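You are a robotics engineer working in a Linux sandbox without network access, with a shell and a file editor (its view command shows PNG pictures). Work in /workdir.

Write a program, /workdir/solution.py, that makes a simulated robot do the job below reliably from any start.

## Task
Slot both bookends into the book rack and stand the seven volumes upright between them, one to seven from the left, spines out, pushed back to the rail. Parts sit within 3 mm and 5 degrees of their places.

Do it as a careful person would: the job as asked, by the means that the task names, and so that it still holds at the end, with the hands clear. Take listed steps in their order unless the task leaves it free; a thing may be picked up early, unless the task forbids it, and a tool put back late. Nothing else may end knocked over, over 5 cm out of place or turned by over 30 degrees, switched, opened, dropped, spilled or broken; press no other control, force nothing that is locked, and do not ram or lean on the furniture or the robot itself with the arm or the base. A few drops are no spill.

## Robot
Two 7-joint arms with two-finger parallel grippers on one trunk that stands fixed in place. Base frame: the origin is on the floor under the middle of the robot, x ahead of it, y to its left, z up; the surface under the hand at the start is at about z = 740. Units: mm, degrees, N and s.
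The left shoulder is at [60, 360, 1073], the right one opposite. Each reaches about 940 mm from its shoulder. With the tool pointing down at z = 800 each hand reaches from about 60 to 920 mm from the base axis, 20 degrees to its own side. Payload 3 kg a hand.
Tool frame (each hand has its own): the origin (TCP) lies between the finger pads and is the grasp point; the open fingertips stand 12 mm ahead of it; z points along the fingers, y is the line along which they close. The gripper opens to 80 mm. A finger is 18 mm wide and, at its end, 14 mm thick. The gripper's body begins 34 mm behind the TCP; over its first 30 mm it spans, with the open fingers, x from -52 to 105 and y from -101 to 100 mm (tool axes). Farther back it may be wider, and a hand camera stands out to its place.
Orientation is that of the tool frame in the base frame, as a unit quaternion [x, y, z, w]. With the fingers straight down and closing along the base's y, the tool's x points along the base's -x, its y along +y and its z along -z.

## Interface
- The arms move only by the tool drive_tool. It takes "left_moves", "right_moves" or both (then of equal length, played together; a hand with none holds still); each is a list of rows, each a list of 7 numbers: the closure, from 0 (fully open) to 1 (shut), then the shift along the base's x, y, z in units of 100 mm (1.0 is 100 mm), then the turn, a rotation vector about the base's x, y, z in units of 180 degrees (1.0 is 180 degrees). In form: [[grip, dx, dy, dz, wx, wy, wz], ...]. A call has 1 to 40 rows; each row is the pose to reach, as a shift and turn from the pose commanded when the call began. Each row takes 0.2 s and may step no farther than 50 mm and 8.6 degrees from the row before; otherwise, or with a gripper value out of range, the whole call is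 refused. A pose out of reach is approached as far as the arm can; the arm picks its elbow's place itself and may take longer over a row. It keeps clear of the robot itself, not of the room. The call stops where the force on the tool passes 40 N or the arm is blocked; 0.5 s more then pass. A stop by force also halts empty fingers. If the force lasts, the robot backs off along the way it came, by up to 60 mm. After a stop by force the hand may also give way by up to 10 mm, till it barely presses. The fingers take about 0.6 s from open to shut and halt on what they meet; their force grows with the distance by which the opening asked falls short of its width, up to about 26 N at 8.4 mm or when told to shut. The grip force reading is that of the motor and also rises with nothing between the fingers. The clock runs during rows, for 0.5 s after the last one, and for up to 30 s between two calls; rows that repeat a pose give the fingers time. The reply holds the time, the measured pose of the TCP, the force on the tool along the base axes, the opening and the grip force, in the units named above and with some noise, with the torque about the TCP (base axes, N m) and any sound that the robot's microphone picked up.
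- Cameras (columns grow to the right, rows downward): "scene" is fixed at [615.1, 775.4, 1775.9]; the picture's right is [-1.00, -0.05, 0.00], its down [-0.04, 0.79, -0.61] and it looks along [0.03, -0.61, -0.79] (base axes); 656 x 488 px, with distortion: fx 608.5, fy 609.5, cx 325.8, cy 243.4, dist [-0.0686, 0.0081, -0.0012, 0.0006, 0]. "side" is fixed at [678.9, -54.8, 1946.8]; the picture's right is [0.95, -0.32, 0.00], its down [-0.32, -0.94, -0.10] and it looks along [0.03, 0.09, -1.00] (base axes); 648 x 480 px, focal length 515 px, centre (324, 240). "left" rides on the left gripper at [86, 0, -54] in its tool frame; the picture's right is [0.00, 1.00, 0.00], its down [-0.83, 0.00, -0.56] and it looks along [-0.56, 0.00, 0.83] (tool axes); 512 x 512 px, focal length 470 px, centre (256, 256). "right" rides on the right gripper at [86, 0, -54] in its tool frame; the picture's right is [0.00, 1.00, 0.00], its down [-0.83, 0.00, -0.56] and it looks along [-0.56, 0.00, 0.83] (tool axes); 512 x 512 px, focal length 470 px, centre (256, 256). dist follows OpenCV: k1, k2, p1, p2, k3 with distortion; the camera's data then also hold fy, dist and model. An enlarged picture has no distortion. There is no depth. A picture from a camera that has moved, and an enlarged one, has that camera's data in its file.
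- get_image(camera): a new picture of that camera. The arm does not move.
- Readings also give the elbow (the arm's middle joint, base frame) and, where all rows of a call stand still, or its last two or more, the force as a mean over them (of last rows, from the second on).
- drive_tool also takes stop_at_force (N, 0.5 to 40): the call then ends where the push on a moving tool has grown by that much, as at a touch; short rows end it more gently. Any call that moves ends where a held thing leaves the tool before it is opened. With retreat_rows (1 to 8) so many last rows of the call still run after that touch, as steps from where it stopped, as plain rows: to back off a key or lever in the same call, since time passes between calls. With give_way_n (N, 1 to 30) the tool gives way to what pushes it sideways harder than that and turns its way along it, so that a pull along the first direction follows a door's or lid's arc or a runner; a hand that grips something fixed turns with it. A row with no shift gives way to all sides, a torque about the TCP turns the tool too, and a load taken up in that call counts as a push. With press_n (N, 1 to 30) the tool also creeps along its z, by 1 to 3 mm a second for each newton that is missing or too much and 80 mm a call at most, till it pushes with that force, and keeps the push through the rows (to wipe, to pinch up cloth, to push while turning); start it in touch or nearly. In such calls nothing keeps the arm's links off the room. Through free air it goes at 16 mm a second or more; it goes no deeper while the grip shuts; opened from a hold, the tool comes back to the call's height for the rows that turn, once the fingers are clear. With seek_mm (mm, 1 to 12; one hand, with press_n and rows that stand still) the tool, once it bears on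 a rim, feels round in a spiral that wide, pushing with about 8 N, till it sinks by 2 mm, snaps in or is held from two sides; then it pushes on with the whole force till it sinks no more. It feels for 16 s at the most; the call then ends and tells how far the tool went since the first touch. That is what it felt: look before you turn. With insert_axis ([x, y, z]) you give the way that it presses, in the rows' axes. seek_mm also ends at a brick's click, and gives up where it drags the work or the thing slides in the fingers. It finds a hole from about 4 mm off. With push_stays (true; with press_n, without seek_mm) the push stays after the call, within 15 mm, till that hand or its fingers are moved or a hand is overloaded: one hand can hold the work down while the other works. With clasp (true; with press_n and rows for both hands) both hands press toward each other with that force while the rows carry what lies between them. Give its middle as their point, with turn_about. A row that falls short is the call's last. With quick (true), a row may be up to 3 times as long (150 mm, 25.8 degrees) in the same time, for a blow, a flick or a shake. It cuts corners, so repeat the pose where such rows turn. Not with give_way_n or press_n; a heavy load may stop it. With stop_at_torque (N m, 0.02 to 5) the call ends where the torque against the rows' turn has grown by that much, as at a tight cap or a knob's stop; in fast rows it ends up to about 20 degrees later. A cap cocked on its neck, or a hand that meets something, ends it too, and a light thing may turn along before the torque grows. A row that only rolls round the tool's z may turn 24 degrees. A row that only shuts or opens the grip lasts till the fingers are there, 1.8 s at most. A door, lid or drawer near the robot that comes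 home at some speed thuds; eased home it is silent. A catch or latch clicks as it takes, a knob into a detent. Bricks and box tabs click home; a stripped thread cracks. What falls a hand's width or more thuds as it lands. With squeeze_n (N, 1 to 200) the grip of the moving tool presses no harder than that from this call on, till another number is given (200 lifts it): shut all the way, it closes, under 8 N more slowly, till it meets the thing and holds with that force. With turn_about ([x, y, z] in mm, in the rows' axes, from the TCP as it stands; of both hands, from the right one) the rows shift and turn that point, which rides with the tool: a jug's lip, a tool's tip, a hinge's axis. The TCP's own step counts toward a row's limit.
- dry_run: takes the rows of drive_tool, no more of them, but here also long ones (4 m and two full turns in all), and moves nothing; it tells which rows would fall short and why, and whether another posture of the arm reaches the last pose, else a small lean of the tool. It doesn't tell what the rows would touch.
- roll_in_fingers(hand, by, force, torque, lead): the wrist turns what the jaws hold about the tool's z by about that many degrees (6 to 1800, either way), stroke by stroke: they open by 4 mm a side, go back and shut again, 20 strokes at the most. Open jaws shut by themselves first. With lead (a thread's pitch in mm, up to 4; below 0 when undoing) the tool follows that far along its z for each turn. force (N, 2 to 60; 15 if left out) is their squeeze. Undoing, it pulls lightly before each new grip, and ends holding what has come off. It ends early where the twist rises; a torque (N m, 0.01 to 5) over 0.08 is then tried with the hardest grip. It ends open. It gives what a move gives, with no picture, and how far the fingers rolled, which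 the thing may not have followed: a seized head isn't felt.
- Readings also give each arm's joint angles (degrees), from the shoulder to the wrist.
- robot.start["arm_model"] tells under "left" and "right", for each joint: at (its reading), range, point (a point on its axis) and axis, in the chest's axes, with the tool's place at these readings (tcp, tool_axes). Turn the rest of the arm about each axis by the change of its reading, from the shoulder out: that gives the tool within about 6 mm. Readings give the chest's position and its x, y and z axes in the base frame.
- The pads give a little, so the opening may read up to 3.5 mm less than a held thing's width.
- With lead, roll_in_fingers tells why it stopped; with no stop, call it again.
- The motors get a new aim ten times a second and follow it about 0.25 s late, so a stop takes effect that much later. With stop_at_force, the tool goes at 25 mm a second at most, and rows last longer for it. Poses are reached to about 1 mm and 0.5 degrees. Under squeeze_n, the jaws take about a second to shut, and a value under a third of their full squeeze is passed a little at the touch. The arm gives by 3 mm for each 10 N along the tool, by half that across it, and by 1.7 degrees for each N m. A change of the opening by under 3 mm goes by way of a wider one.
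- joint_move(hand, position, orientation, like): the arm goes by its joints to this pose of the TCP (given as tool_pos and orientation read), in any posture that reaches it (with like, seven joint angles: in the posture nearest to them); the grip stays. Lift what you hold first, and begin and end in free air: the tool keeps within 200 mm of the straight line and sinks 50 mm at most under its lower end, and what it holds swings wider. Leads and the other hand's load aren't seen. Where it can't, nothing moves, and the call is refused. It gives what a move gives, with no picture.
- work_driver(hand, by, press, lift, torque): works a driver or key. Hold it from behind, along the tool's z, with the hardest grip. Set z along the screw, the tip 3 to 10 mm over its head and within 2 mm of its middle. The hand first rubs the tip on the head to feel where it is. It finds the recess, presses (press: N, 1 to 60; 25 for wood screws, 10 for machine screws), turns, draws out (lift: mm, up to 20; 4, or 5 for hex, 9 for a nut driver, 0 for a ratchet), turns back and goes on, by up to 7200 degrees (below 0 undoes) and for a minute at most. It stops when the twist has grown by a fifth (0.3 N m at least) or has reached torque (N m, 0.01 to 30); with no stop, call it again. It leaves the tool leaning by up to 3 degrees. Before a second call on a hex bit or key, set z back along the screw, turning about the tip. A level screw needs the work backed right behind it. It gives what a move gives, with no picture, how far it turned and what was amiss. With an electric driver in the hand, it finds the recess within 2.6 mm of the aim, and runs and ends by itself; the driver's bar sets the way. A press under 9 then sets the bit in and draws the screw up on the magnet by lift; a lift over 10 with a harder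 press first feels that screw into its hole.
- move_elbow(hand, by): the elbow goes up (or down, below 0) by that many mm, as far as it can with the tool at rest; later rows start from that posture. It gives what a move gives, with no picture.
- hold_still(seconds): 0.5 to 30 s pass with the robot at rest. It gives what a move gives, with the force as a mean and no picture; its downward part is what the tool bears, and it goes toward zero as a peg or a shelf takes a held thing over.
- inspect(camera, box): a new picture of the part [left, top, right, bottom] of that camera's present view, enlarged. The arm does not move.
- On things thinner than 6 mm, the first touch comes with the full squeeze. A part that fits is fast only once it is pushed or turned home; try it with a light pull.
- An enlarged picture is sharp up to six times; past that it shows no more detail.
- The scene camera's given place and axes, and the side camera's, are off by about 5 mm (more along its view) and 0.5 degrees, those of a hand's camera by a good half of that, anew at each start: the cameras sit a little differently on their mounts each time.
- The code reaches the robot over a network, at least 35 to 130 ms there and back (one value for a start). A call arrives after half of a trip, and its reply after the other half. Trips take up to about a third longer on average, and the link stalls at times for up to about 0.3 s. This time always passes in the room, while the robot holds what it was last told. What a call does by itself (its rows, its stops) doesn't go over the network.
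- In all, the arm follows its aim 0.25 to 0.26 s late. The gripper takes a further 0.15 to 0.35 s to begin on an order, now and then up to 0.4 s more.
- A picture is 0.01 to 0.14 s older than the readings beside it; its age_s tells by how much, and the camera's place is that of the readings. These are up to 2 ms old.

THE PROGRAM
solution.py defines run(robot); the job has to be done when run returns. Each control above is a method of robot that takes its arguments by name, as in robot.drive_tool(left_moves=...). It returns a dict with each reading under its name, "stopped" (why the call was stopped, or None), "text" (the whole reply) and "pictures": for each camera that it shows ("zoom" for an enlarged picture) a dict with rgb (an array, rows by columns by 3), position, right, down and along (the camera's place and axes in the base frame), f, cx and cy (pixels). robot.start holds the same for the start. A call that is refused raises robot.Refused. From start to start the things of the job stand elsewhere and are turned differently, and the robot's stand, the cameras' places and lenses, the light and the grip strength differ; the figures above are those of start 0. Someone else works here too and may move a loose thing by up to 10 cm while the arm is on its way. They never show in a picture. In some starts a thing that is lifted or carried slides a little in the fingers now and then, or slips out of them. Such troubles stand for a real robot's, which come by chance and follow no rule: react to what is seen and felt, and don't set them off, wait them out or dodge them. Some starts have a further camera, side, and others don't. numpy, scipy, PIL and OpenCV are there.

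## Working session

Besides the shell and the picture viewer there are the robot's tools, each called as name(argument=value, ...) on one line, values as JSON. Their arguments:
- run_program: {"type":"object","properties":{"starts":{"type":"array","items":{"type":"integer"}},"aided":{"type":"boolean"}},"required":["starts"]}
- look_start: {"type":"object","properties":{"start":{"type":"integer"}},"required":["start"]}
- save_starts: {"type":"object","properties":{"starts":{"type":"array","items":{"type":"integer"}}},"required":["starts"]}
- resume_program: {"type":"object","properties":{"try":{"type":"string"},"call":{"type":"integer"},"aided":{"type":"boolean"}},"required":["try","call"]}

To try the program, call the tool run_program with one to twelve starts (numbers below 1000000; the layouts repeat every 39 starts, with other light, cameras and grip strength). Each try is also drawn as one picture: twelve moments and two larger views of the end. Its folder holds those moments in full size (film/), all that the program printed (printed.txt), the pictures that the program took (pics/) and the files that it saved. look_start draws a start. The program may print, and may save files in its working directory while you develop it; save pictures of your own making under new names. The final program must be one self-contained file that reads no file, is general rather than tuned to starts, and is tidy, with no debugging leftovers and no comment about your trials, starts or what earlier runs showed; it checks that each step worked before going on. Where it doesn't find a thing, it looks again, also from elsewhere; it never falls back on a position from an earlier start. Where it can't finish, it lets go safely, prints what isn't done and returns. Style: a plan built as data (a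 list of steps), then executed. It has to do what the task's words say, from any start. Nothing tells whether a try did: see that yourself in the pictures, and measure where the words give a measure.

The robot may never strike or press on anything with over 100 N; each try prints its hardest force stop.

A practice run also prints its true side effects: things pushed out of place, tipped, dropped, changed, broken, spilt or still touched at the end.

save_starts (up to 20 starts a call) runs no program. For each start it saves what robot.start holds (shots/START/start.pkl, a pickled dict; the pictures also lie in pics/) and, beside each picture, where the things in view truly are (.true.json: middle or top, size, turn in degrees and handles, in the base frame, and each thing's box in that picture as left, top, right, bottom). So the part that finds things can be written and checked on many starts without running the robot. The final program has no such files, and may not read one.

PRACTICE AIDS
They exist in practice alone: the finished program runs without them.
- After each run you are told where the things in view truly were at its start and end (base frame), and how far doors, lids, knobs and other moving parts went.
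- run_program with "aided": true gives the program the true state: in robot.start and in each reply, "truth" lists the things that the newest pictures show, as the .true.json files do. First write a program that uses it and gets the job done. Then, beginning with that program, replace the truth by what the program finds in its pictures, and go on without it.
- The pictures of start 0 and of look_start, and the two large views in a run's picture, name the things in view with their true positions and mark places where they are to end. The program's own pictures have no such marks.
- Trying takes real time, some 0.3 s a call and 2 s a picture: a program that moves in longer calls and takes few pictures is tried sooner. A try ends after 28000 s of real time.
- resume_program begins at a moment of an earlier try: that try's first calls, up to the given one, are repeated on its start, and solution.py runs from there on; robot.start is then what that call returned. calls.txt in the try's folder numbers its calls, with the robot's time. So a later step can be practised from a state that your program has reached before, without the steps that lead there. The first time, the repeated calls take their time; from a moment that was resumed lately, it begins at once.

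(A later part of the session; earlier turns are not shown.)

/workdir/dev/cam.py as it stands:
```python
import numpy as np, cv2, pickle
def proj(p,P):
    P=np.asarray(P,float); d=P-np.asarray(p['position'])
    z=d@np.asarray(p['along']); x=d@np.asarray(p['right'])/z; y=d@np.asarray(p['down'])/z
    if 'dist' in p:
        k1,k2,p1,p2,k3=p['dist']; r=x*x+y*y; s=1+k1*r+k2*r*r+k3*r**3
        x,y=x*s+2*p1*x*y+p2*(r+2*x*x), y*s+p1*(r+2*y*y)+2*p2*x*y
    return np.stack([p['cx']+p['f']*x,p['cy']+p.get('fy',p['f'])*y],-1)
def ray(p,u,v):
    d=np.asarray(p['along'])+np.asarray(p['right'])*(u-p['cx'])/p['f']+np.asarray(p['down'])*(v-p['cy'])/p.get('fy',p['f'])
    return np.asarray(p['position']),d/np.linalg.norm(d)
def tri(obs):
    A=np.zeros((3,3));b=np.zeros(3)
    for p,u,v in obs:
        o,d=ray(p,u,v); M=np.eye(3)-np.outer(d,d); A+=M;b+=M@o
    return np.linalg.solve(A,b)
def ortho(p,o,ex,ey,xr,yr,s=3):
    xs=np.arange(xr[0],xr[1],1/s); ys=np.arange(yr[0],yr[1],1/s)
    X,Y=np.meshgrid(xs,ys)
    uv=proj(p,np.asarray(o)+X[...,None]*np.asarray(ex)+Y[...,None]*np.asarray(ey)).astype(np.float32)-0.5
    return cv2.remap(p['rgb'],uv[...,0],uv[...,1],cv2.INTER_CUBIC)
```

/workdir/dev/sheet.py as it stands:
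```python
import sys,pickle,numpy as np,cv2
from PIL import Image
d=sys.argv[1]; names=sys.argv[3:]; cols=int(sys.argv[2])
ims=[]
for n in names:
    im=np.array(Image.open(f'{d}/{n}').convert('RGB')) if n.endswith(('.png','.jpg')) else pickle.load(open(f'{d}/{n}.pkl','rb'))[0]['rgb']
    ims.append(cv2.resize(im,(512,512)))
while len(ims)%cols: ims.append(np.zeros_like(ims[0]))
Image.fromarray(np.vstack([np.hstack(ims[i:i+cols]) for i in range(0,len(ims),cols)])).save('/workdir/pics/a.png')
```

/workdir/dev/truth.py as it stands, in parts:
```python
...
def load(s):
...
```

run_program(starts=[40,45,50,53,56,62,72,77], aided=true)

```text
start 40: the program ran to its end; ended at 48 s after 38 calls; force stops 0; side effects: none; picture: runs/009_start40/film.png
truly, at the start (base frame, mm): book rack middle [805.0, 46.0, 774.0], turned 123.0 degrees; slot-in bookend middle [703.0, 384.0, 830.0], turned -85.0 degrees; teal volume middle [707.0, 333.0, 800.0], turned -85.0 degrees; orange volume middle [712.0, 284.0, 800.0], turned -85.0 degrees; purple volume middle [716.0, 235.0, 800.0], turned -85.0 degrees; yellow volume middle [650.0, -155.0, 800.0], turned -101.0 degrees; blue volume middle [640.0, -203.0, 800.0], turned -101.0 degrees; red volume middle [631.0, -251.0, 800.0], turned -101.0 degrees; green volume middle [621.0, -299.0, 800.0], turned -101.0 degrees; slot-in bookend middle [611.0, -349.0, 830.0], turned -101.0 degrees; long book holder middle [631.0, -251.0, 755.0], turned -101.0 degrees; small book holder middle [709.0, 309.0, 755.0], turned -85.0 degrees; book card middle [800.0, -255.0, 740.0]; ink pad middle [830.0, -400.0, 748.0], turned -90.0 degrees
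truly, at the end (base frame, mm): book rack middle [805.0, 46.0, 774.0], turned 123.0 degrees; slot-in bookend middle [703.0, 384.0, 830.0], turned -85.0 degrees; teal volume middle [707.0, 333.0, 800.0], turned -85.0 degrees; orange volume middle [712.0, 284.0, 800.0], turned -85.0 degrees; purple volume middle [716.0, 235.0, 800.0], turned -85.0 degrees; yellow volume middle [650.0, -155.0, 800.0], turned -101.0 degrees; blue volume middle [640.0, -203.0, 800.0], turned -101.0 degrees; red volume middle [631.0, -251.0, 800.0], turned -101.0 degrees; green volume middle [621.0, -299.0, 800.0], turned -101.0 degrees; slot-in bookend middle [611.0, -349.0, 830.0], turned -101.0 degrees; long book holder middle [631.0, -251.0, 755.0], turned -101.0 degrees; small book holder middle [709.0, 309.0, 755.0], turned -85.0 degrees
truly, parts that move: open book front half turns from 0 (shut) to 190 (open) degrees: 200.8 at the start, 200.8 to 200.8 on the way, 200.8 at the end; workbook cover turns from 0 (shut) to 175 (open) degrees: -0 at the start, -0 to -0 on the way, -0 at the end; open book front binding turns from -3 (shut) to 46 (open) degrees: 40.6 at the start, 40.6 to 40.6 on the way, 40.6 at the end; open book back binding turns from -3 (shut) to 46 (open) degrees: 40.6 at the start, 40.6 to 40.6 on the way, 40.6 at the end; essay book cover turns from 0 (shut) to 175 (open) degrees: -0 at the start, -0 to -0 on the way, -0 at the end; psychology book cover turns from 0 (shut) to 175 (open) degrees: -0 at the start, -0 to -0 on the way, -0 at the end

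start 45: the program ran to its end; ended at 51 s after 38 calls; force stops 0; side effects: none; picture: runs/009_start45/film.png
truly, at the start (base frame, mm): book rack middle [825.0, 20.0, 774.0], turned -1.0 degrees; slot-in bookend middle [686.0, 316.0, 830.0], turned -79.0 degrees; teal volume middle [695.0, 266.0, 800.0], turned -79.0 degrees; orange volume middle [705.0, 218.0, 800.0], turned -79.0 degrees; purple volume middle [714.0, 170.0, 800.0], turned -79.0 degrees; yellow volume middle [678.0, -109.0, 800.0], turned -100.0 degrees; blue volume middle [670.0, -157.0, 800.0], turned -100.0 degrees; red volume middle [662.0, -206.0, 800.0], turned -100.0 degrees; green volume middle [654.0, -254.0, 800.0], turned -100.0 degrees; slot-in bookend middle [646.0, -304.0, 830.0], turned -100.0 degrees; long book holder middle [662.0, -206.0, 755.0], turned -100.0 degrees; small book holder middle [700.0, 242.0, 755.0], turned -79.0 degrees; book card middle [850.0, -255.0, 740.0]; ink pad middle [880.0, -400.0, 748.0], turned -90.0 degrees
truly, at the end (base frame, mm): book rack middle [825.0, 20.0, 774.0], turned -1.0 degrees; slot-in bookend middle [686.0, 316.0, 830.0], turned -79.0 degrees; teal volume middle [695.0, 266.0, 800.0], turned -79.0 degrees; orange volume middle [705.0, 218.0, 800.0], turned -79.0 degrees; purple volume middle [714.0, 170.0, 800.0], turned -79.0 degrees; yellow volume middle [678.0, -109.0, 800.0], turned -100.0 degrees; blue volume middle [670.0, -157.0, 800.0], turned -100.0 degrees; red volume middle [662.0, -206.0, 800.0], turned -100.0 degrees; green volume middle [654.0, -254.0, 800.0], turned -100.0 degrees; slot-in bookend middle [646.0, -304.0, 830.0], turned -100.0 degrees
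truly, parts that move: open book front half turns from 0 (shut) to 190 (open) degrees: 200.8 at the start, 200.8 to 200.8 on the way, 200.8 at the end; open book front binding turns from -3 (shut) to 46 (open) degrees: 40.6 at the start, 40.6 to 40.6 on the way, 40.6 at the end; workbook cover turns from 0 (shut) to 175 (open) degrees: -0 at the start, -0 to -0 on the way, -0 at the end; open book back binding turns from -3 (shut) to 46 (open) degrees: 40.6 at the start, 40.6 to 40.6 on the way, 40.6 at the end; essay book cover turns from 0 (shut) to 175 (open) degrees: -0 at the start, -0 to -0 on the way, -0 at the end

start 50: the program ran to its end; ended at 54 s after 38 calls; force stops 0; side effects: none; picture: runs/009_start50/film.png
truly, at the start (base frame, mm): book rack middle [813.0, -41.0, 774.0], turned 152.0 degrees; slot-in bookend middle [766.0, 286.0, 830.0], turned -89.0 degrees; teal volume middle [767.0, 235.0, 800.0], turned -89.0 degrees; orange volume middle [768.0, 186.0, 800.0], turned -89.0 degrees; purple volume middle [768.0, 137.0, 800.0], turned -89.0 degrees; yellow volume middle [789.0, -279.0, 800.0], turned -89.0 degrees; blue volume middle [789.0, -328.0, 800.0], turned -89.0 degrees; red volume middle [790.0, -377.0, 800.0], turned -89.0 degrees; green volume middle [790.0, -426.0, 800.0], turned -89.0 degrees; slot-in bookend middle [791.0, -477.0, 830.0], turned -89.0 degrees; small book holder middle [767.0, 210.0, 755.0], turned -89.0 degrees
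truly, at the end (base frame, mm): book rack middle [813.0, -41.0, 774.0], turned 152.0 degrees; slot-in bookend middle [766.0, 286.0, 830.0], turned -89.0 degrees; teal volume middle [767.0, 235.0, 800.0], turned -89.0 degrees; orange volume middle [768.0, 186.0, 800.0], turned -89.0 degrees; purple volume middle [768.0, 137.0, 800.0], turned -89.0 degrees; yellow volume middle [789.0, -279.0, 800.0], turned -89.0 degrees; blue volume middle [789.0, -328.0, 800.0], turned -89.0 degrees; red volume middle [790.0, -377.0, 800.0], turned -89.0 degrees; green volume middle [790.0, -426.0, 800.0], turned -89.0 degrees; slot-in bookend middle [791.0, -477.0, 830.0], turned -89.0 degrees

start 53: the program ran to its end; ended at 50 s after 38 calls; force stops 0; side effects: none; picture: runs/009_start53/film.png
truly, at the start (base frame, mm): book rack middle [871.0, -127.0, 774.0], turned -90.0 degrees; slot-in bookend middle [689.0, 137.0, 830.0], turned -106.0 degrees; teal volume middle [675.0, 88.0, 800.0], turned -106.0 degrees; orange volume middle [662.0, 41.0, 800.0], turned -106.0 degrees; purple volume middle [648.0, -7.0, 800.0], turned -106.0 degrees; yellow volume middle [660.0, -295.0, 800.0], turned -78.0 degrees; blue volume middle [671.0, -343.0, 800.0], turned -78.0 degrees; red volume middle [682.0, -391.0, 800.0], turned -78.0 degrees; green volume middle [692.0, -439.0, 800.0], turned -78.0 degrees; slot-in bookend middle [703.0, -489.0, 830.0], turned -78.0 degrees; small book holder middle [668.0, 64.0, 755.0], turned -106.0 degrees; long book holder middle [682.0, -391.0, 755.0], turned -78.0 degrees
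truly, at the end (base frame, mm): book rack middle [871.0, -127.0, 774.0], turned -90.0 degrees; slot-in bookend middle [689.0, 137.0, 830.0], turned -106.0 degrees; teal volume middle [675.0, 88.0, 800.0], turned -106.0 degrees; orange volume middle [662.0, 41.0, 800.0], turned -106.0 degrees; purple volume middle [648.0, -7.0, 800.0], turned -106.0 degrees; yellow volume middle [660.0, -295.0, 800.0], turned -78.0 degrees; blue volume middle [671.0, -343.0, 800.0], turned -78.0 degrees; red volume middle [682.0, -391.0, 800.0], turned -78.0 degrees; green volume middle [692.0, -439.0, 800.0], turned -78.0 degrees; slot-in bookend middle [703.0, -489.0, 830.0], turned -78.0 degrees; long book holder middle [682.0, -391.0, 755.0], turned -78.0 degrees
truly, parts that move: essay book cover turns from 0 (shut) to 175 (open) degrees: -0 at the start, -0 to -0 on the way, -0 at the end; psychology book cover turns from 0 (shut) to 175 (open) degrees: -0 at the start, -0 to -0 on the way, -0 at the end

start 56: the program ran to its end; ended at 49 s after 38 calls; force stops 0; side effects: none; picture: runs/009_start56/film.png
truly, at the start (base frame, mm): book rack middle [435.0, -12.0, 774.0], turned -3.0 degrees; slot-in bookend middle [562.0, 308.0, 830.0], turned -120.0 degrees; teal volume middle [537.0, 264.0, 800.0], turned -120.0 degrees; orange volume middle [513.0, 221.0, 800.0], turned -120.0 degrees; purple volume middle [489.0, 178.0, 800.0], turned -120.0 degrees; yellow volume middle [348.0, -206.0, 800.0], turned -98.0 degrees; blue volume middle [342.0, -255.0, 800.0], turned -98.0 degrees; red volume middle [335.0, -303.0, 800.0], turned -98.0 degrees; green volume middle [329.0, -352.0, 800.0], turned -98.0 degrees; slot-in bookend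 middle [322.0, -402.0, 830.0], turned -98.0 degrees; small book holder middle [525.0, 242.0, 755.0], turned -120.0 degrees; book card middle [550.0, -305.0, 740.0]; book card middle [660.0, -295.0, 740.0]; ink pad middle [580.0, -450.0, 748.0], turned -90.0 degrees; highlighter middle [730.0, -410.0, 749.0], turned -70.0 degrees; eraser middle [790.0, -350.0, 746.0], turned -60.0 degrees
truly, at the end (base frame, mm): book rack middle [435.0, -12.0, 774.0], turned -3.0 degrees; slot-in bookend middle [562.0, 308.0, 830.0], turned -120.0 degrees; teal volume middle [537.0, 264.0, 800.0], turned -120.0 degrees; orange volume middle [513.0, 221.0, 800.0], turned -120.0 degrees; purple volume middle [489.0, 178.0, 800.0], turned -120.0 degrees; yellow volume middle [348.0, -206.0, 800.0], turned -98.0 degrees; blue volume middle [342.0, -255.0, 800.0], turned -98.0 degrees; red volume middle [335.0, -303.0, 800.0], turned -98.0 degrees; green volume middle [329.0, -352.0, 800.0], turned -98.0 degrees; slot-in bookend middle [322.0, -402.0, 830.0], turned -98.0 degrees; ink pad middle [580.0, -450.0, 748.0], turned -90.0 degrees; rubber stamp middle [550.0, -550.0, 779.0], turned -82.0 degrees; long book holder middle [335.0, -303.0, 755.0], turned -98.0 degrees; book card middle [550.0, -305.0, 740.0]; small book holder middle [525.0, 242.0, 755.0], turned -120.0 degrees; book card middle [660.0, -295.0, 740.0]
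truly, parts that move: essay book cover turns from 0 (shut) to 175 (open) degrees: -0 at the start, -0 to -0 on the way, -0 at the end; teal textbook cover turns from 0 (shut) to 175 (open) degrees: -0 at the start, -0 to -0 on the way, -0 at the end; open book front half turns from 0 (shut) to 190 (open) degrees: 200.8 at the start, 200.8 to 200.8 on the way, 200.8 at the end; workbook cover turns from 0 (shut) to 175 (open) degrees: -0 at the start, -0 to -0 on the way, -0 at the end

start 62: the program ran to its end; ended at 51 s after 38 calls; force stops 0; side effects: none; picture: runs/009_start62/film.png
truly, at the start (base frame, mm): book rack middle [814.0, 38.0, 774.0], turned -96.0 degrees; slot-in bookend middle [727.0, 367.0, 830.0], turned -93.0 degrees; teal volume middle [724.0, 316.0, 800.0], turned -93.0 degrees; orange volume middle [721.0, 267.0, 800.0], turned -93.0 degrees; purple volume middle [719.0, 218.0, 800.0], turned -93.0 degrees; yellow volume middle [801.0, -147.0, 800.0], turned -95.0 degrees; blue volume middle [797.0, -196.0, 800.0], turned -95.0 degrees; red volume middle [794.0, -244.0, 800.0], turned -95.0 degrees; green volume middle [790.0, -293.0, 800.0], turned -95.0 degrees; slot-in bookend middle [786.0, -344.0, 830.0], turned -95.0 degrees; small book holder middle [723.0, 292.0, 755.0], turned -93.0 degrees
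truly, at the end (base frame, mm): book rack middle [814.0, 38.0, 774.0], turned -96.0 degrees; slot-in bookend middle [727.0, 367.0, 830.0], turned -93.0 degrees; teal volume middle [724.0, 316.0, 800.0], turned -93.0 degrees; orange volume middle [721.0, 267.0, 800.0], turned -93.0 degrees; purple volume middle [719.0, 218.0, 800.0], turned -93.0 degrees; yellow volume middle [801.0, -147.0, 800.0], turned -95.0 degrees; blue volume middle [797.0, -196.0, 800.0], turned -95.0 degrees; red volume middle [794.0, -244.0, 800.0], turned -95.0 degrees; green volume middle [790.0, -293.0, 800.0], turned -95.0 degrees; slot-in bookend middle [786.0, -344.0, 830.0], turned -95.0 degrees

start 72: the program ran to its end; ended at 49 s after 38 calls; force stops 0; side effects: none; picture: runs/009_start72/film.png
truly, at the start (base frame, mm): book rack middle [704.0, 44.0, 774.0], turned 160.0 degrees; slot-in bookend middle [744.0, 348.0, 830.0], turned -95.0 degrees; teal volume middle [740.0, 297.0, 800.0], turned -95.0 degrees; orange volume middle [735.0, 248.0, 800.0], turned -95.0 degrees; purple volume middle [730.0, 200.0, 800.0], turned -95.0 degrees; yellow volume middle [705.0, -102.0, 800.0], turned -90.0 degrees; blue volume middle [706.0, -151.0, 800.0], turned -90.0 degrees; red volume middle [706.0, -200.0, 800.0], turned -90.0 degrees; green volume middle [706.0, -249.0, 800.0], turned -90.0 degrees; slot-in bookend middle [707.0, -300.0, 830.0], turned -90.0 degrees; small book holder middle [737.0, 273.0, 755.0], turned -95.0 degrees; long book holder middle [706.0, -200.0, 755.0], turned -90.0 degrees; book card middle [850.0, -255.0, 740.0]
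truly, at the end (base frame, mm): book rack middle [704.0, 44.0, 774.0], turned 160.0 degrees; slot-in bookend middle [744.0, 348.0, 830.0], turned -95.0 degrees; teal volume middle [740.0, 297.0, 800.0], turned -95.0 degrees; orange volume middle [735.0, 248.0, 800.0], turned -95.0 degrees; purple volume middle [730.0, 200.0, 800.0], turned -95.0 degrees; yellow volume middle [705.0, -102.0, 800.0], turned -90.0 degrees; blue volume middle [706.0, -151.0, 800.0], turned -90.0 degrees; red volume middle [706.0, -200.0, 800.0], turned -90.0 degrees; green volume middle [706.0, -249.0, 800.0], turned -90.0 degrees; slot-in bookend middle [707.0, -300.0, 830.0], turned -90.0 degrees

start 77: the program ran to its end; ended at 56 s after 38 calls; force stops 0; side effects: none; picture: runs/009_start77/film.png
truly, at the start (base frame, mm): book rack middle [860.0, -77.0, 774.0], turned -177.0 degrees; slot-in bookend middle [839.0, 259.0, 830.0], turned -105.0 degrees; teal volume middle [826.0, 210.0, 800.0], turned -105.0 degrees; orange volume middle [813.0, 163.0, 800.0], turned -105.0 degrees; purple volume middle [800.0, 116.0, 800.0], turned -105.0 degrees; yellow volume middle [686.0, -289.0, 800.0], turned -74.0 degrees; blue volume middle [700.0, -336.0, 800.0], turned -74.0 degrees; red volume middle [713.0, -383.0, 800.0], turned -74.0 degrees; green volume middle [726.0, -430.0, 800.0], turned -74.0 degrees; slot-in bookend middle [740.0, -479.0, 830.0], turned -74.0 degrees; long book holder middle [713.0, -383.0, 755.0], turned -74.0 degrees
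truly, at the end (base frame, mm): book rack middle [860.0, -77.0, 774.0], turned -177.0 degrees; slot-in bookend middle [839.0, 259.0, 830.0], turned -105.0 degrees; teal volume middle [826.0, 210.0, 800.0], turned -105.0 degrees; orange volume middle [813.0, 163.0, 800.0], turned -105.0 degrees; purple volume middle [800.0, 116.0, 800.0], turned -105.0 degrees; yellow volume middle [686.0, -289.0, 800.0], turned -74.0 degrees; blue volume middle [700.0, -336.0, 800.0], turned -74.0 degrees; red volume middle [713.0, -383.0, 800.0], turned -74.0 degrees; green volume middle [726.0, -430.0, 800.0], turned -74.0 degrees; slot-in bookend middle [740.0, -479.0, 830.0], turned -74.0 degrees; long book holder middle [713.0, -383.0, 755.0], turned -74.0 degrees
truly, parts that move: teal textbook cover turns from 0 (shut) to 175 (open) degrees: -0 at the start, -0 to -0 on the way, -0 at the end; open book front half turns from 0 (shut) to 190 (open) degrees: 200.8 at the start, 200.8 to 200.8 on the way, 200.8 at the end; workbook cover turns from 0 (shut) to 175 (open) degrees: -0 at the start, -0 to -0 on the way, -0 at the end; essay book cover turns from 0 (shut) to 175 (open) degrees: -0 at the start, -0 to -0 on the way, -0 at the end
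```

```bash
cd /workdir
python3 - <<'E'
import pickle,numpy as np,cv2
from PIL import Image
rows=[]
for s in (45,53,56,77):
    rows.append(np.hstack([cv2.resize(pickle.load(open(f'runs/009_start{s}/{n}.pkl','rb'))[0]['rgb'],(320,320),interpolation=cv2.INTER_AREA) for n in ['survey_right','survey_left','end_right','end2_left','book_red']]))
Image.fromarray(np.vstack(rows)).save('pics/a.png')
E
```

```text
(no output)
```

View /workdir/pics/a.png

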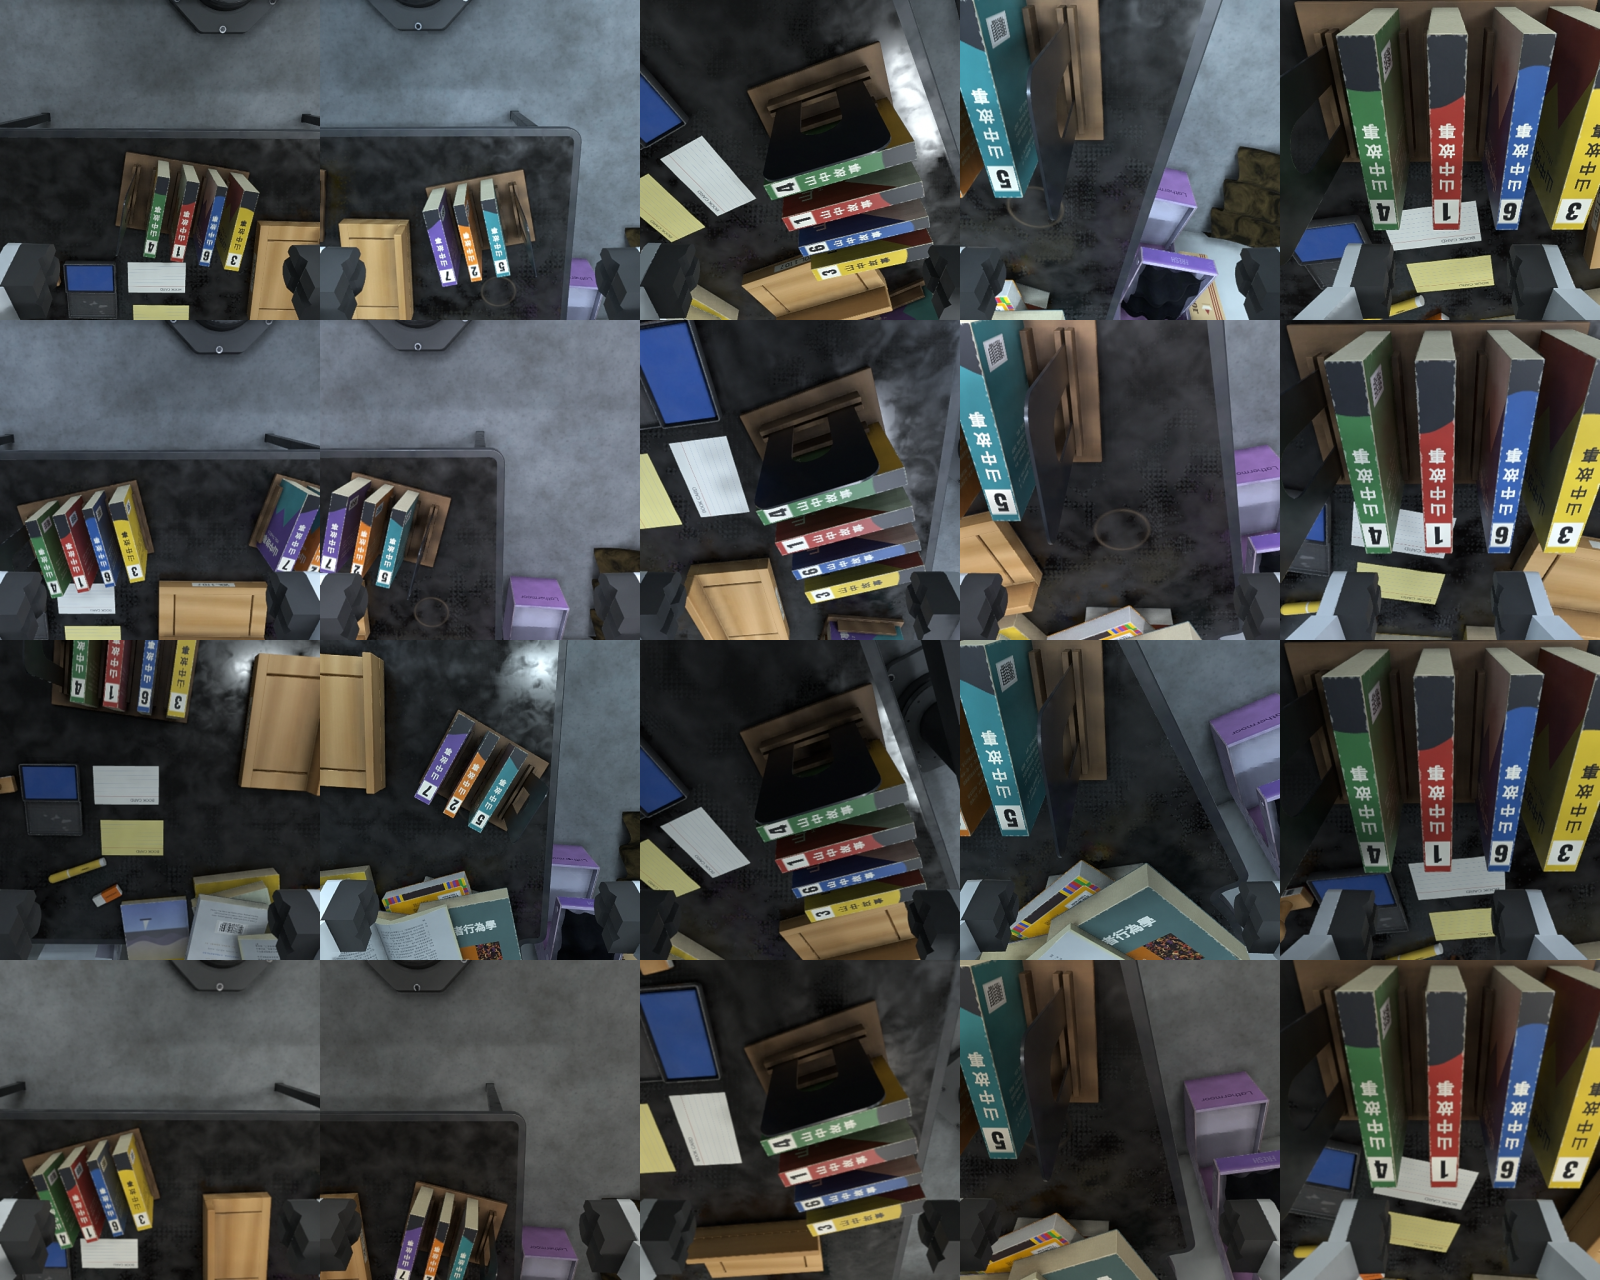

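```bash
cd /workdir; python3 - <<'E'
import sys; sys.path.insert(0,'dev')
from cam import *
from PIL import Image
names=['red','orange','yellow','green','teal','blue','purple']
rows=[]
for s in (45,):
    ims=[]
    for n in names:
        p,T=pickle.load(open(f'runs/009_start{s}/book_{"red" if n in ("red","green","blue") else "yellow" if n=="yellow" else "orange"}.pkl','rb'))
        t=[t for t in T if t['name']==n+' volume'][0]; a=np.radians(t['yaw']); ex=np.array([np.cos(a),np.sin(a),0]); ey=np.array([np.sin(a),-np.cos(a),0])
        im=ortho(p,[*t['centre'][:2],853],ex,ey,(-20,20),(-82,82),5).copy()
        for y in range(-80,81,10): cv2.line(im,(0,(y+82)*5),(14,(y+82)*5),(0,255,255),1)
        ims.append(im)
    rows.append(np.hstack(ims))
Image.fromarray(np.vstack(rows)).save('pics/a.png')
E
```

```text
(no output)
```

View /workdir/pics/a.png

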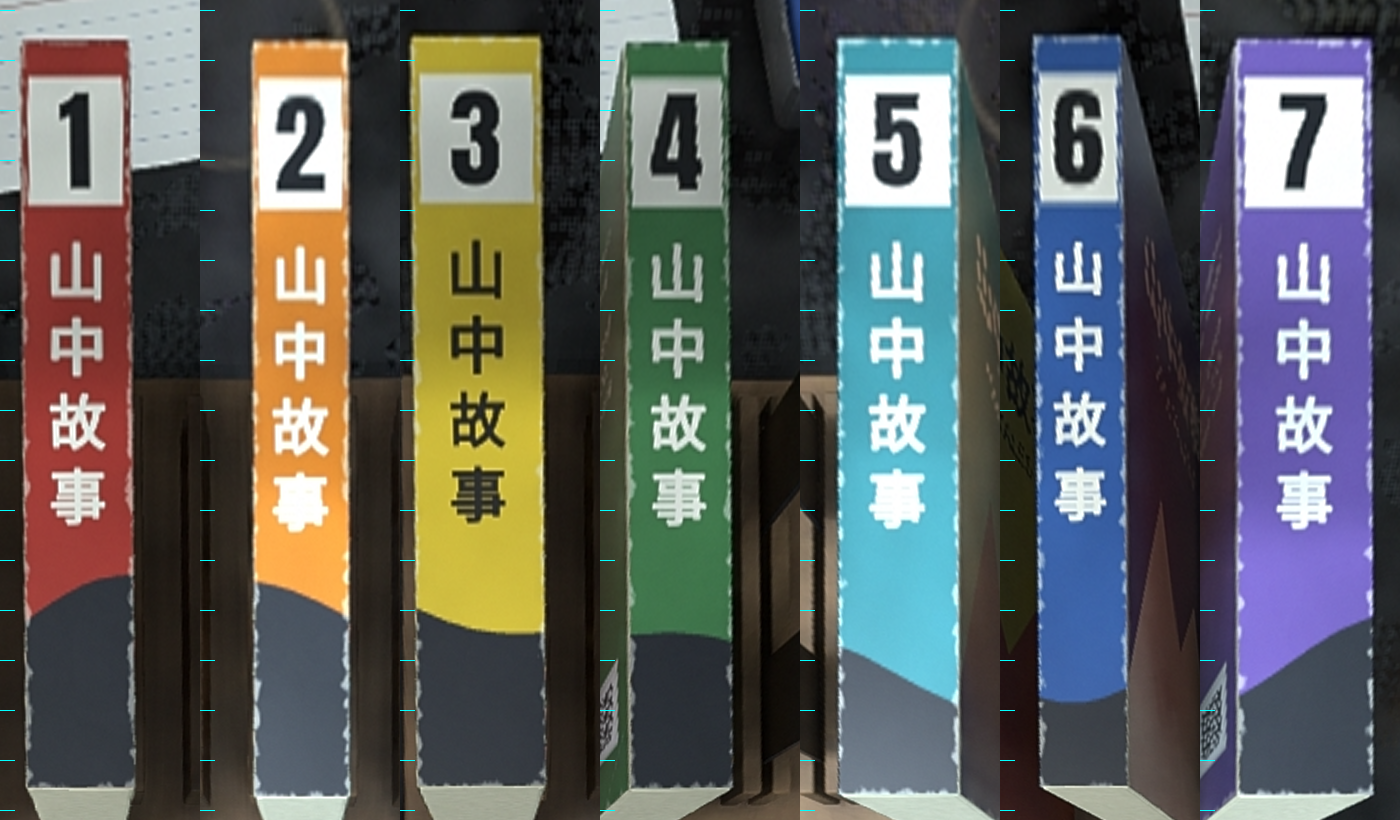

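```bash
cd /workdir; mkdir -p src; cat > src/10_head.py <<'E'
"""Slots two bookends into a book rack and stands seven volumes between them.

The rack is first set down where both hands reach it. The volumes lie spine up, so
one hand lifts each by the spine and passes it to the other, which stands it on the
rack a little proud of the row and then pushes it back to the rail.

Frames (mm, degrees). Rack: origin on the table under its middle, x to the right as
seen from its front, y toward the rail, z up. Volume and bookend: origin in the middle,
x through the thickness, y from spine to fore-edge, z from foot to top.
"""
import itertools

import cv2
import numpy as np
from scipy.ndimage import gaussian_filter1d, maximum_filter
from scipy.optimize import least_squares, minimize
from scipy.spatial.transform import Rotation

HANDS = ("left", "right")
SIDE = {"left": 1, "right": -1}
OTHER = {"left": "right", "right": "left"}

TABLE = 740.0
RACK_HALF = (115.0, 68.0)
DECK, RAIL_TOP, RAIL_FACE = 28.0, 68.0, 54.0
SLOT_X, SLOT_Y, SLOT_HALF, SLOT_FLOOR = 83.0, 0.0, (1.3, 51.0), 8.0
RACK_BEVEL = 1.2
HOLDER_FLOOR, HOLDER_PITCH = 8.0, 49.0
PLATE = np.array([2.0, 100.0, 165.0])
BOOK_DEPTH, BOOK_HEIGHT = 105.0, 150.0
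THICKNESS = {1: 22.0, 2: 19.0, 3: 26.0, 4: 21.0, 5: 24.0, 6: 18.0, 7: 27.0}
COLOUR = {1: (165, 45, 45), 2: (225, 125, 45), 3: (210, 185, 45), 4: (55, 125, 70),
          5: (55, 150, 165), 6: (45, 85, 170), 7: (115, 75, 180)}


class Trouble(Exception):
    """A step did not work and could not be put right."""


# ---------------------------------------------------------------- poses

def shift(x=0.0, y=0.0, z=0.0):
    pose = np.eye(4)
    pose[:3, 3] = x, y, z
    return pose


def turn(axis, degrees):
    pose = np.eye(4)
    pose[:3, :3] = Rotation.from_euler(axis, degrees, degrees=True).as_matrix()
    return pose


def twist(six):
    """The pose given by a shift and a rotation vector."""
    pose = shift(*six[:3])
    pose[:3, :3] = Rotation.from_rotvec(six[3:], degrees=True).as_matrix()
    return pose


def on_table(x, y, yaw, z=TABLE):
    return shift(x, y, z) @ turn("z", yaw)


def yaw_of(pose):
    return np.degrees(np.arctan2(pose[1, 0], pose[0, 0]))


def wrap(degrees):
    return (degrees + 180.0) % 360.0 - 180.0


def inverse(pose):
    return np.linalg.inv(pose)


def carry(pose, points):
    return np.asarray(points, float) @ pose[:3, :3].T + pose[:3, 3]


def difference(start, end):
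    """Shift and rotation vector, in base axes, from one pose to another."""
    spin = Rotation.from_matrix(end[:3, :3] @ start[:3, :3].T).as_rotvec(degrees=True)
    return np.concatenate([end[:3, 3] - start[:3, 3], spin])


def moved(pose, six):
    """The pose after a shift and a turn about its own origin, in base axes."""
    out = twist(np.asarray(six, float))
    out[:3, :3] = out[:3, :3] @ pose[:3, :3]
    out[:3, 3] += pose[:3, 3]
    return out


def apart(a, b):
    six = difference(a, b)
    return np.linalg.norm(six[:3]), np.linalg.norm(six[3:])


def box(pose, size, centre=(0, 0, 0)):
    return pose @ shift(*centre), np.asarray(size, float) / 2


DOWN = turn("y", 180)

E
cat > src/20_view.py <<'E'

# ---------------------------------------------------------------- pictures

class View:
    """One picture with its camera. `mount` corrects the camera's given pose."""

    def __init__(self, picture, camera, mount=None, blockers=()):
        self.camera = camera
        self.rgb = np.asarray(picture["rgb"], np.float32)
        axes = np.column_stack([picture["right"], picture["down"], picture["along"]])
        self.given = shift(*picture["position"])
        self.given[:3, :3] = Rotation.from_matrix(axes).as_matrix()
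        self.focal = np.array([picture["f"], picture.get("fy", picture["f"])], float)
        self.centre = np.array([picture["cx"], picture["cy"]], float) - 0.5
        self.dist = picture.get("dist")
        self.blockers = list(blockers)
        self.correct(np.zeros(6) if mount is None else mount)

    def correct(self, mount):
        self.pose = self.given @ twist(mount)
        self.eye = self.pose[:3, 3]

    def project(self, points):
        local = (points - self.eye) @ self.pose[:3, :3]
        flat = local[..., :2] / np.maximum(local[..., 2:], 1e-3)
        if self.dist is not None:
            k1, k2, p1, p2, k3 = self.dist
            x, y = flat[..., 0], flat[..., 1]
            r = np.minimum(x * x + y * y, 1.0)
            s = 1 + r * (k1 + r * (k2 + r * k3))
            flat = np.stack([x * s + 2 * p1 * x * y + p2 * (r + 2 * x * x),
                             y * s + 2 * p2 * x * y + p1 * (r + 2 * y * y)], -1)
        return flat * self.focal + self.centre

    def sample(self, pixels, image=None):
        pixels = np.clip(pixels, -9, 9999).astype(np.float32)
        return cv2.remap(self.rgb if image is None else image, pixels, None,
                         cv2.INTER_LINEAR, borderMode=cv2.BORDER_REPLICATE)

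    def inside(self, pixels, margin=2):
        limit = np.array(self.rgb.shape[1::-1]) - 1 - margin
        return ((pixels > margin) & (pixels < limit)).all(-1)

    def hidden(self, points, boxes, beyond=False):
        """Whether the sight line to each point (or on past it) meets one of the boxes."""
        hit = np.zeros(points.shape[:-1], bool)
        for pose, half in boxes:
            eye = (self.eye - pose[:3, 3]) @ pose[:3, :3]
            ray = (points - self.eye) @ pose[:3, :3]
            ray = np.where(np.abs(ray) < 1e-9, 1e-9, ray)
            a, b = (-half - eye) / ray, (half - eye) / ray
            enter, leave = np.minimum(a, b).max(-1), np.maximum(a, b).min(-1)
            hit |= (enter < leave) & (leave > 0) & (beyond | (enter < 1))
        return hit

    def shows(self, points, boxes=(), margin=2):
        return (self.inside(self.project(points), margin)
                & ~self.hidden(points, self.blockers + list(boxes)))

    def plan(self, xs, ys, z):
        """The picture redrawn on a level grid, and which cells of it are in view."""
        grid = np.stack([*np.meshgrid(xs, ys, indexing="ij"), np.full((len(xs), len(ys)), z)], -1)
        return self.sample(self.project(grid)), self.shows(grid)


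def finger_boxes(tool, opening):
    boxes = []
    for s in (1, -1):
        boxes.append(box(tool, (23, 19, 24), (0, s * (opening / 2 + 7.5), 2)))
        boxes.append(box(tool, (27, 29, 32), (0, s * (opening / 2 + 14), -24)))
    return boxes


def outline(view, pose, size, centre=(0, 0, 0), bevel=0.0, spacing=5.0):
    """Points on the outline of a box as the camera sees it, in the frame of `pose`,
    each with its edge's direction and the outward direction."""
    half, centre = np.asarray(size, float) / 2 - bevel, np.asarray(centre, float)
    eye = carry(inverse(pose), view.eye) - centre
    found = [np.zeros((0, 3, 3))]
    for k in range(3):
        i, j = (k + 1) % 3, (k + 2) % 3
        count = int((2 * half[k] - 3) // spacing)
        for si, sj in itertools.product((1, -1), repeat=2):
            if count < 1 or (si * eye[i] > half[i]) == (sj * eye[j] > half[j]):
                continue
            corner, along = np.zeros(3), np.eye(3)[k]
            corner[i], corner[j] = si * half[i], sj * half[j]
            out = np.cross(along, eye - corner)
            out *= np.sign(out @ corner) / np.linalg.norm(out)
            steps = (np.arange(count) - (count - 1) / 2) * spacing
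            points = centre + corner + bevel * out + steps[:, None] * along
            found.append(np.stack(np.broadcast_arrays(points, along, out), 1))
    return np.concatenate(found)


def find_edges(view, image, pose, marks, reach, least):
    """Looks across each outline point for the place where `image` falls off outward.
    Returns the points that have one, the pixel found and the direction of search."""
    if not len(marks):
        return np.zeros((0, 3)), np.zeros((0, 2)), np.zeros((0, 2))
    at, ahead, outside = (view.project(carry(pose, marks[:, 0] + step))
                          for step in (0, marks[:, 1], marks[:, 2]))
    along = (ahead - at) / np.maximum(np.linalg.norm(ahead - at, axis=1, keepdims=True), 1e-6)
    normal = along[:, ::-1] * (1, -1)
    normal *= np.sign(((outside - at) * normal).sum(1, keepdims=True))
    offsets = np.arange(-reach - 1, reach + 1.01, 0.5)
    line = at[:, None] + offsets[:, None] * normal[:, None]
    profile = np.mean([view.sample(line + k * along[:, None], image) for k in (-2, -1, 0, 1, 2)], 0)
    fall = -2 * gaussian_filter1d(profile, 1.5, axis=1, order=1, mode="nearest")
    best = (fall * (1 - 0.5 * (offsets / (reach + 1)) ** 2))[:, 1:-1].argmax(1) + 1
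    rows = np.arange(len(best))
    best = np.clip(best + np.argmax([fall[rows, best + k] for k in (-1, 0, 1)], 0) - 1, 1, len(offsets) - 2)
    a, b, c = (fall[rows, best + k] for k in (-1, 0, 1))
    place = offsets[best] + 0.25 * (a - c) / np.minimum(a - 2 * b + c, -1e-6)
    good = (b > least) & (b >= a) & (b >= c)
    return marks[good, 0], (at + place[:, None] * normal)[good], normal[good]


def edge_errors(view, pose, edges):
    points, pixels, normals = edges
    return ((view.project(carry(pose, points)) - pixels) * normals).sum(1)


def robust(errors, scale):
    """Errors reshaped so that their squares level off for outliers."""
    return np.sign(errors) * scale * np.sqrt(np.log1p((errors / scale) ** 2))

E
cat > src/30_rack.py <<'E'

# ---------------------------------------------------------------- seeing the rack

RACK_PARTS = [((2 * RACK_HALF[0], 2 * RACK_HALF[1], DECK), (0, 0, DECK / 2)),
              ((2 * RACK_HALF[0], RACK_HALF[1] - RAIL_FACE, RAIL_TOP),
               (0, (RACK_HALF[1] + RAIL_FACE) / 2, RAIL_TOP / 2))]


def rack_boxes(rack, shrink=0.0):
    return [box(rack, np.array(size) - 2 * shrink, centre) for size, centre in RACK_PARTS]


def rack_edges(view, rack, reach, others=()):
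    """Edges found on the rack's outline and on the lips of its slots, and how many of
    each were looked for."""
    rim = np.concatenate([outline(view, rack, *part, bevel=RACK_BEVEL) for part in RACK_PARTS])
    rim = rim[rim[:, 0, 2] > 3]
    rim = rim[~view.hidden(carry(rack, rim[:, 0] + 1.5 * rim[:, 2]), rack_boxes(rack), beyond=True)]
    lips = []
    for s in (1, -1):
        inner, outer = SLOT_X - SLOT_HALF[0], SLOT_X + SLOT_HALF[0]
        for a, b in ((0, s * inner), (s * outer, s * RACK_HALF[0])):
            marks = outline(view, rack, (abs(b - a), 2 * SLOT_HALF[1] - 8, DECK),
                            ((a + b) / 2, SLOT_Y, DECK / 2), RACK_BEVEL)
            lips.append(marks[(np.abs(marks[:, 0, 0] - s * SLOT_X) < 3) & (marks[:, 1, 1] > 0.5)
                              & (marks[:, 0, 2] > DECK - 3)])
    lips = np.concatenate(lips)
    red, green, blue = np.moveaxis(view.rgb, 2, 0)
    found, counts = [], []
    for marks, image in ((rim, red - blue), (lips, green)):
        marks = marks[view.shows(carry(rack, marks[:, 0]), [*others, *rack_boxes(rack, 1.5)], 4)]
        found.append(find_edges(view, image, rack, marks, reach, 2.5))
        counts.append(len(marks))
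    return found, counts


def fit_rack(views, rack, reaches=(12, 6, 3), others=(), mounts=None):
    """Fits the rack's place to the pictures, and with `mounts` the hand cameras' poses too.
    Returns the pose and the shares of outline and of slot lips that were confirmed."""
    names = sorted({view.camera for view in views} & set(mounts or ()))
    spread = np.tile([2, 2, 2, 0.3, 0.3, 0.3], len(names))
    start = [rack[0, 3], rack[1, 3], yaw_of(rack)]
    x = np.concatenate([start, *[mounts[name] for name in names]])

    def errors(x):
        for k, name in enumerate(names):
            for view in views:
                if view.camera == name:
                    view.correct(x[3 + 6 * k:9 + 6 * k])
        return [np.concatenate([edge_errors(view, on_table(*x[:3]), edges[kind])
                                for view, (edges, _) in zip(views, seen)]) for kind in (0, 1)]

    for reach in reaches:
        seen = [rack_edges(view, on_table(*x[:3]), reach, others) for view in views]
        x = least_squares(lambda x: np.concatenate([robust(np.concatenate(errors(x)), reach / 6),
                                                    x[3:] / spread, (x[:3] - start) * 0.02]), x).x
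    asked = np.sum([counts for _, counts in seen], 0)
    shares = [(np.abs(e) < 1.5).sum() / max(n, 12) for e, n in zip(errors(x), asked)]
    for k, name in enumerate(names):
        mounts[name] = x[3 + 6 * k:9 + 6 * k]
    return on_table(*x[:3]), shares

E
cat > dev/lib.py <<'E'
import glob,pickle,sys
src=''.join(open(f).read() for f in sorted(glob.glob('/workdir/src/*.py')))
exec(compile(src,'src','exec'))
np.set_printoptions(precision=2,suppress=True,linewidth=170)
from PIL import Image
CAM_IN_TOOL=shift(86,0,-54); CAM_IN_TOOL[:3,:3]=np.array([[0,1,0],[-.8277,0,-.5611],[-.5611,0,.8277]]).T
def ld(f,hand,mount=None,opening=80):
    p,T=pickle.load(open(f,'rb')); v=View(p,hand,mount); v.blockers=finger_boxes(v.given@inverse(CAM_IN_TOOL),opening); return v,T
def tr(T,name): return [t for t in T if t['name']==name][0]
E
cat > dev/t_cal.py <<'E'
exec(open('/workdir/dev/lib.py').read())
import time,collections
acc=collections.defaultdict(list); M={}
for s in (40,45,50,53,56,62,72,77):
    vs=[]
    for h in HANDS:
        for k in range(3):
            v,T=ld(f'runs/009_start{s}/rack_{h}{k}.pkl',h); vs.append(v)
    t=tr(T,'book rack'); r0=on_table(*t['centre'][:2],t['yaw']); t0=time.time()
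    m={h:np.zeros(6) for h in HANDS}
    r,sh=fit_rack(vs,r0,(10,5,3,2),mounts=m); M[s]=m
    E=[]
    for v in vs:
        ed,c=rack_edges(v,r,2)
        for kind in (0,1):
            e=edge_errors(v,r,ed[kind]); E+=list(e)
            for P,ee in zip(ed[kind][0],e):
                mm=ee*np.linalg.norm(carry(r,P)-v.eye)/470
                key=('lip','in' if abs(P[0])<SLOT_X else 'out') if kind else ('end' if abs(P[0])>113.2 else '', 'front' if P[1]<-66 else 'back' if P[1]>66 else 'railface' if 53<P[1]<55.5 and P[2]>30 else '', 'deck' if 26<P[2]<28.1 else 'top' if P[2]>66 else '')
                acc[key].append(mm)
    print(s,difference(r0,r)[[0,1,5]],np.array(sh),m['left'],m['right'],'med %.2f'%np.median(np.abs(E)),'%.1fs'%(time.time()-t0))
for k,v in sorted(acc.items()):
    if len(v)>30: print(k,len(v),'model outside by %.2f mm, mad %.2f'%(np.median(v),np.median(np.abs(v-np.median(v)))))
pickle.dump(M,open('dev/mounts009.pkl','wb'))
E
python3 dev/t_cal.py
```

```text
40 [0.18 0.17 0.04] [0.98 0.62] [-3.51  0.87 -0.1   0.1  -0.08 -0.31] [-3.14 -0.4   4.1   0.31 -0.1  -0.03] med 0.27 2.8s
45 [ 0.24 -0.49 -0.25] [0.99 0.68] [ 0.22  1.54  4.25 -0.   -0.12  0.03] [-3.7   1.92  1.8   0.21 -0.28 -0.11] med 0.18 1.8s
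50 [0.44 1.26 0.32] [1.   0.69] [ 0.81  1.19 -2.56  0.04 -0.11 -0.04] [ 1.03 -0.17 -3.39  0.2  -0.11  0.17] med 0.15 1.8s
53 [-0.48  0.31 -0.26] [0.99 0.55] [ 0.31 -2.1   2.69 -0.24 -0.07 -0.02] [ 1.39 -1.51 -0.78  0.17 -0.03 -0.14] med 0.25 1.9s
56 [-0.49 -0.23 -0.65] [0.99 0.43] [-1.14  1.16 -2.34  0.01 -0.35  0.03] [ 1.51 -0.06  3.38  0.18  0.15  0.16] med 0.18 1.7s
62 [-0.31 -0.1  -0.03] [0.99 0.72] [-2.23 -0.01 -2.54 -0.22 -0.19  0.04] [ 1.11 -2.04 -3.    0.14 -0.21 -0.15] med 0.22 2.3s
72 [ 0.01  1.39 -0.19] [0.95 0.52] [ 1.98  1.44  1.5   0.3   0.04 -0.22] [-0.99 -0.22  0.2  -0.12 -0.2  -0.07] med 0.33 2.9s
77 [ 0.05  0.49 -0.39] [1.   0.57] [ 3.7   1.9  -1.24  0.05 -0.16 -0.2 ] [-2.12  2.9   1.23  0.13 -0.   -0.14] med 0.18 1.6s
('', 'back', 'top') 1361 model outside by 0.02 mm, mad 0.07
('', 'front', 'deck') 1232 model outside by -0.01 mm, mad 0.09
('', 'railface', 'top') 110 model outside by 0.04 mm, mad 0.11
('end', '', 'deck') 1530 model outside by -0.10 mm, mad 0.13
('end', '', 'top') 67 model outside by 0.66 mm, mad 0.18
('end', 'back', '') 667 model outside by -0.17 mm, mad 0.41
('end', 'back', 'deck') 45 model outside by -0.42 mm, mad 0.22
('end', 'front', '') 204 model outside by 0.07 mm, mad 0.19
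('end', 'railface', '') 302 model outside by 0.15 mm, mad 0.21
('lip', 'in') 1008 model outside by 1.24 mm, mad 0.17
('lip', 'out') 554 model outside by 0.07 mm, mad 0.17
```

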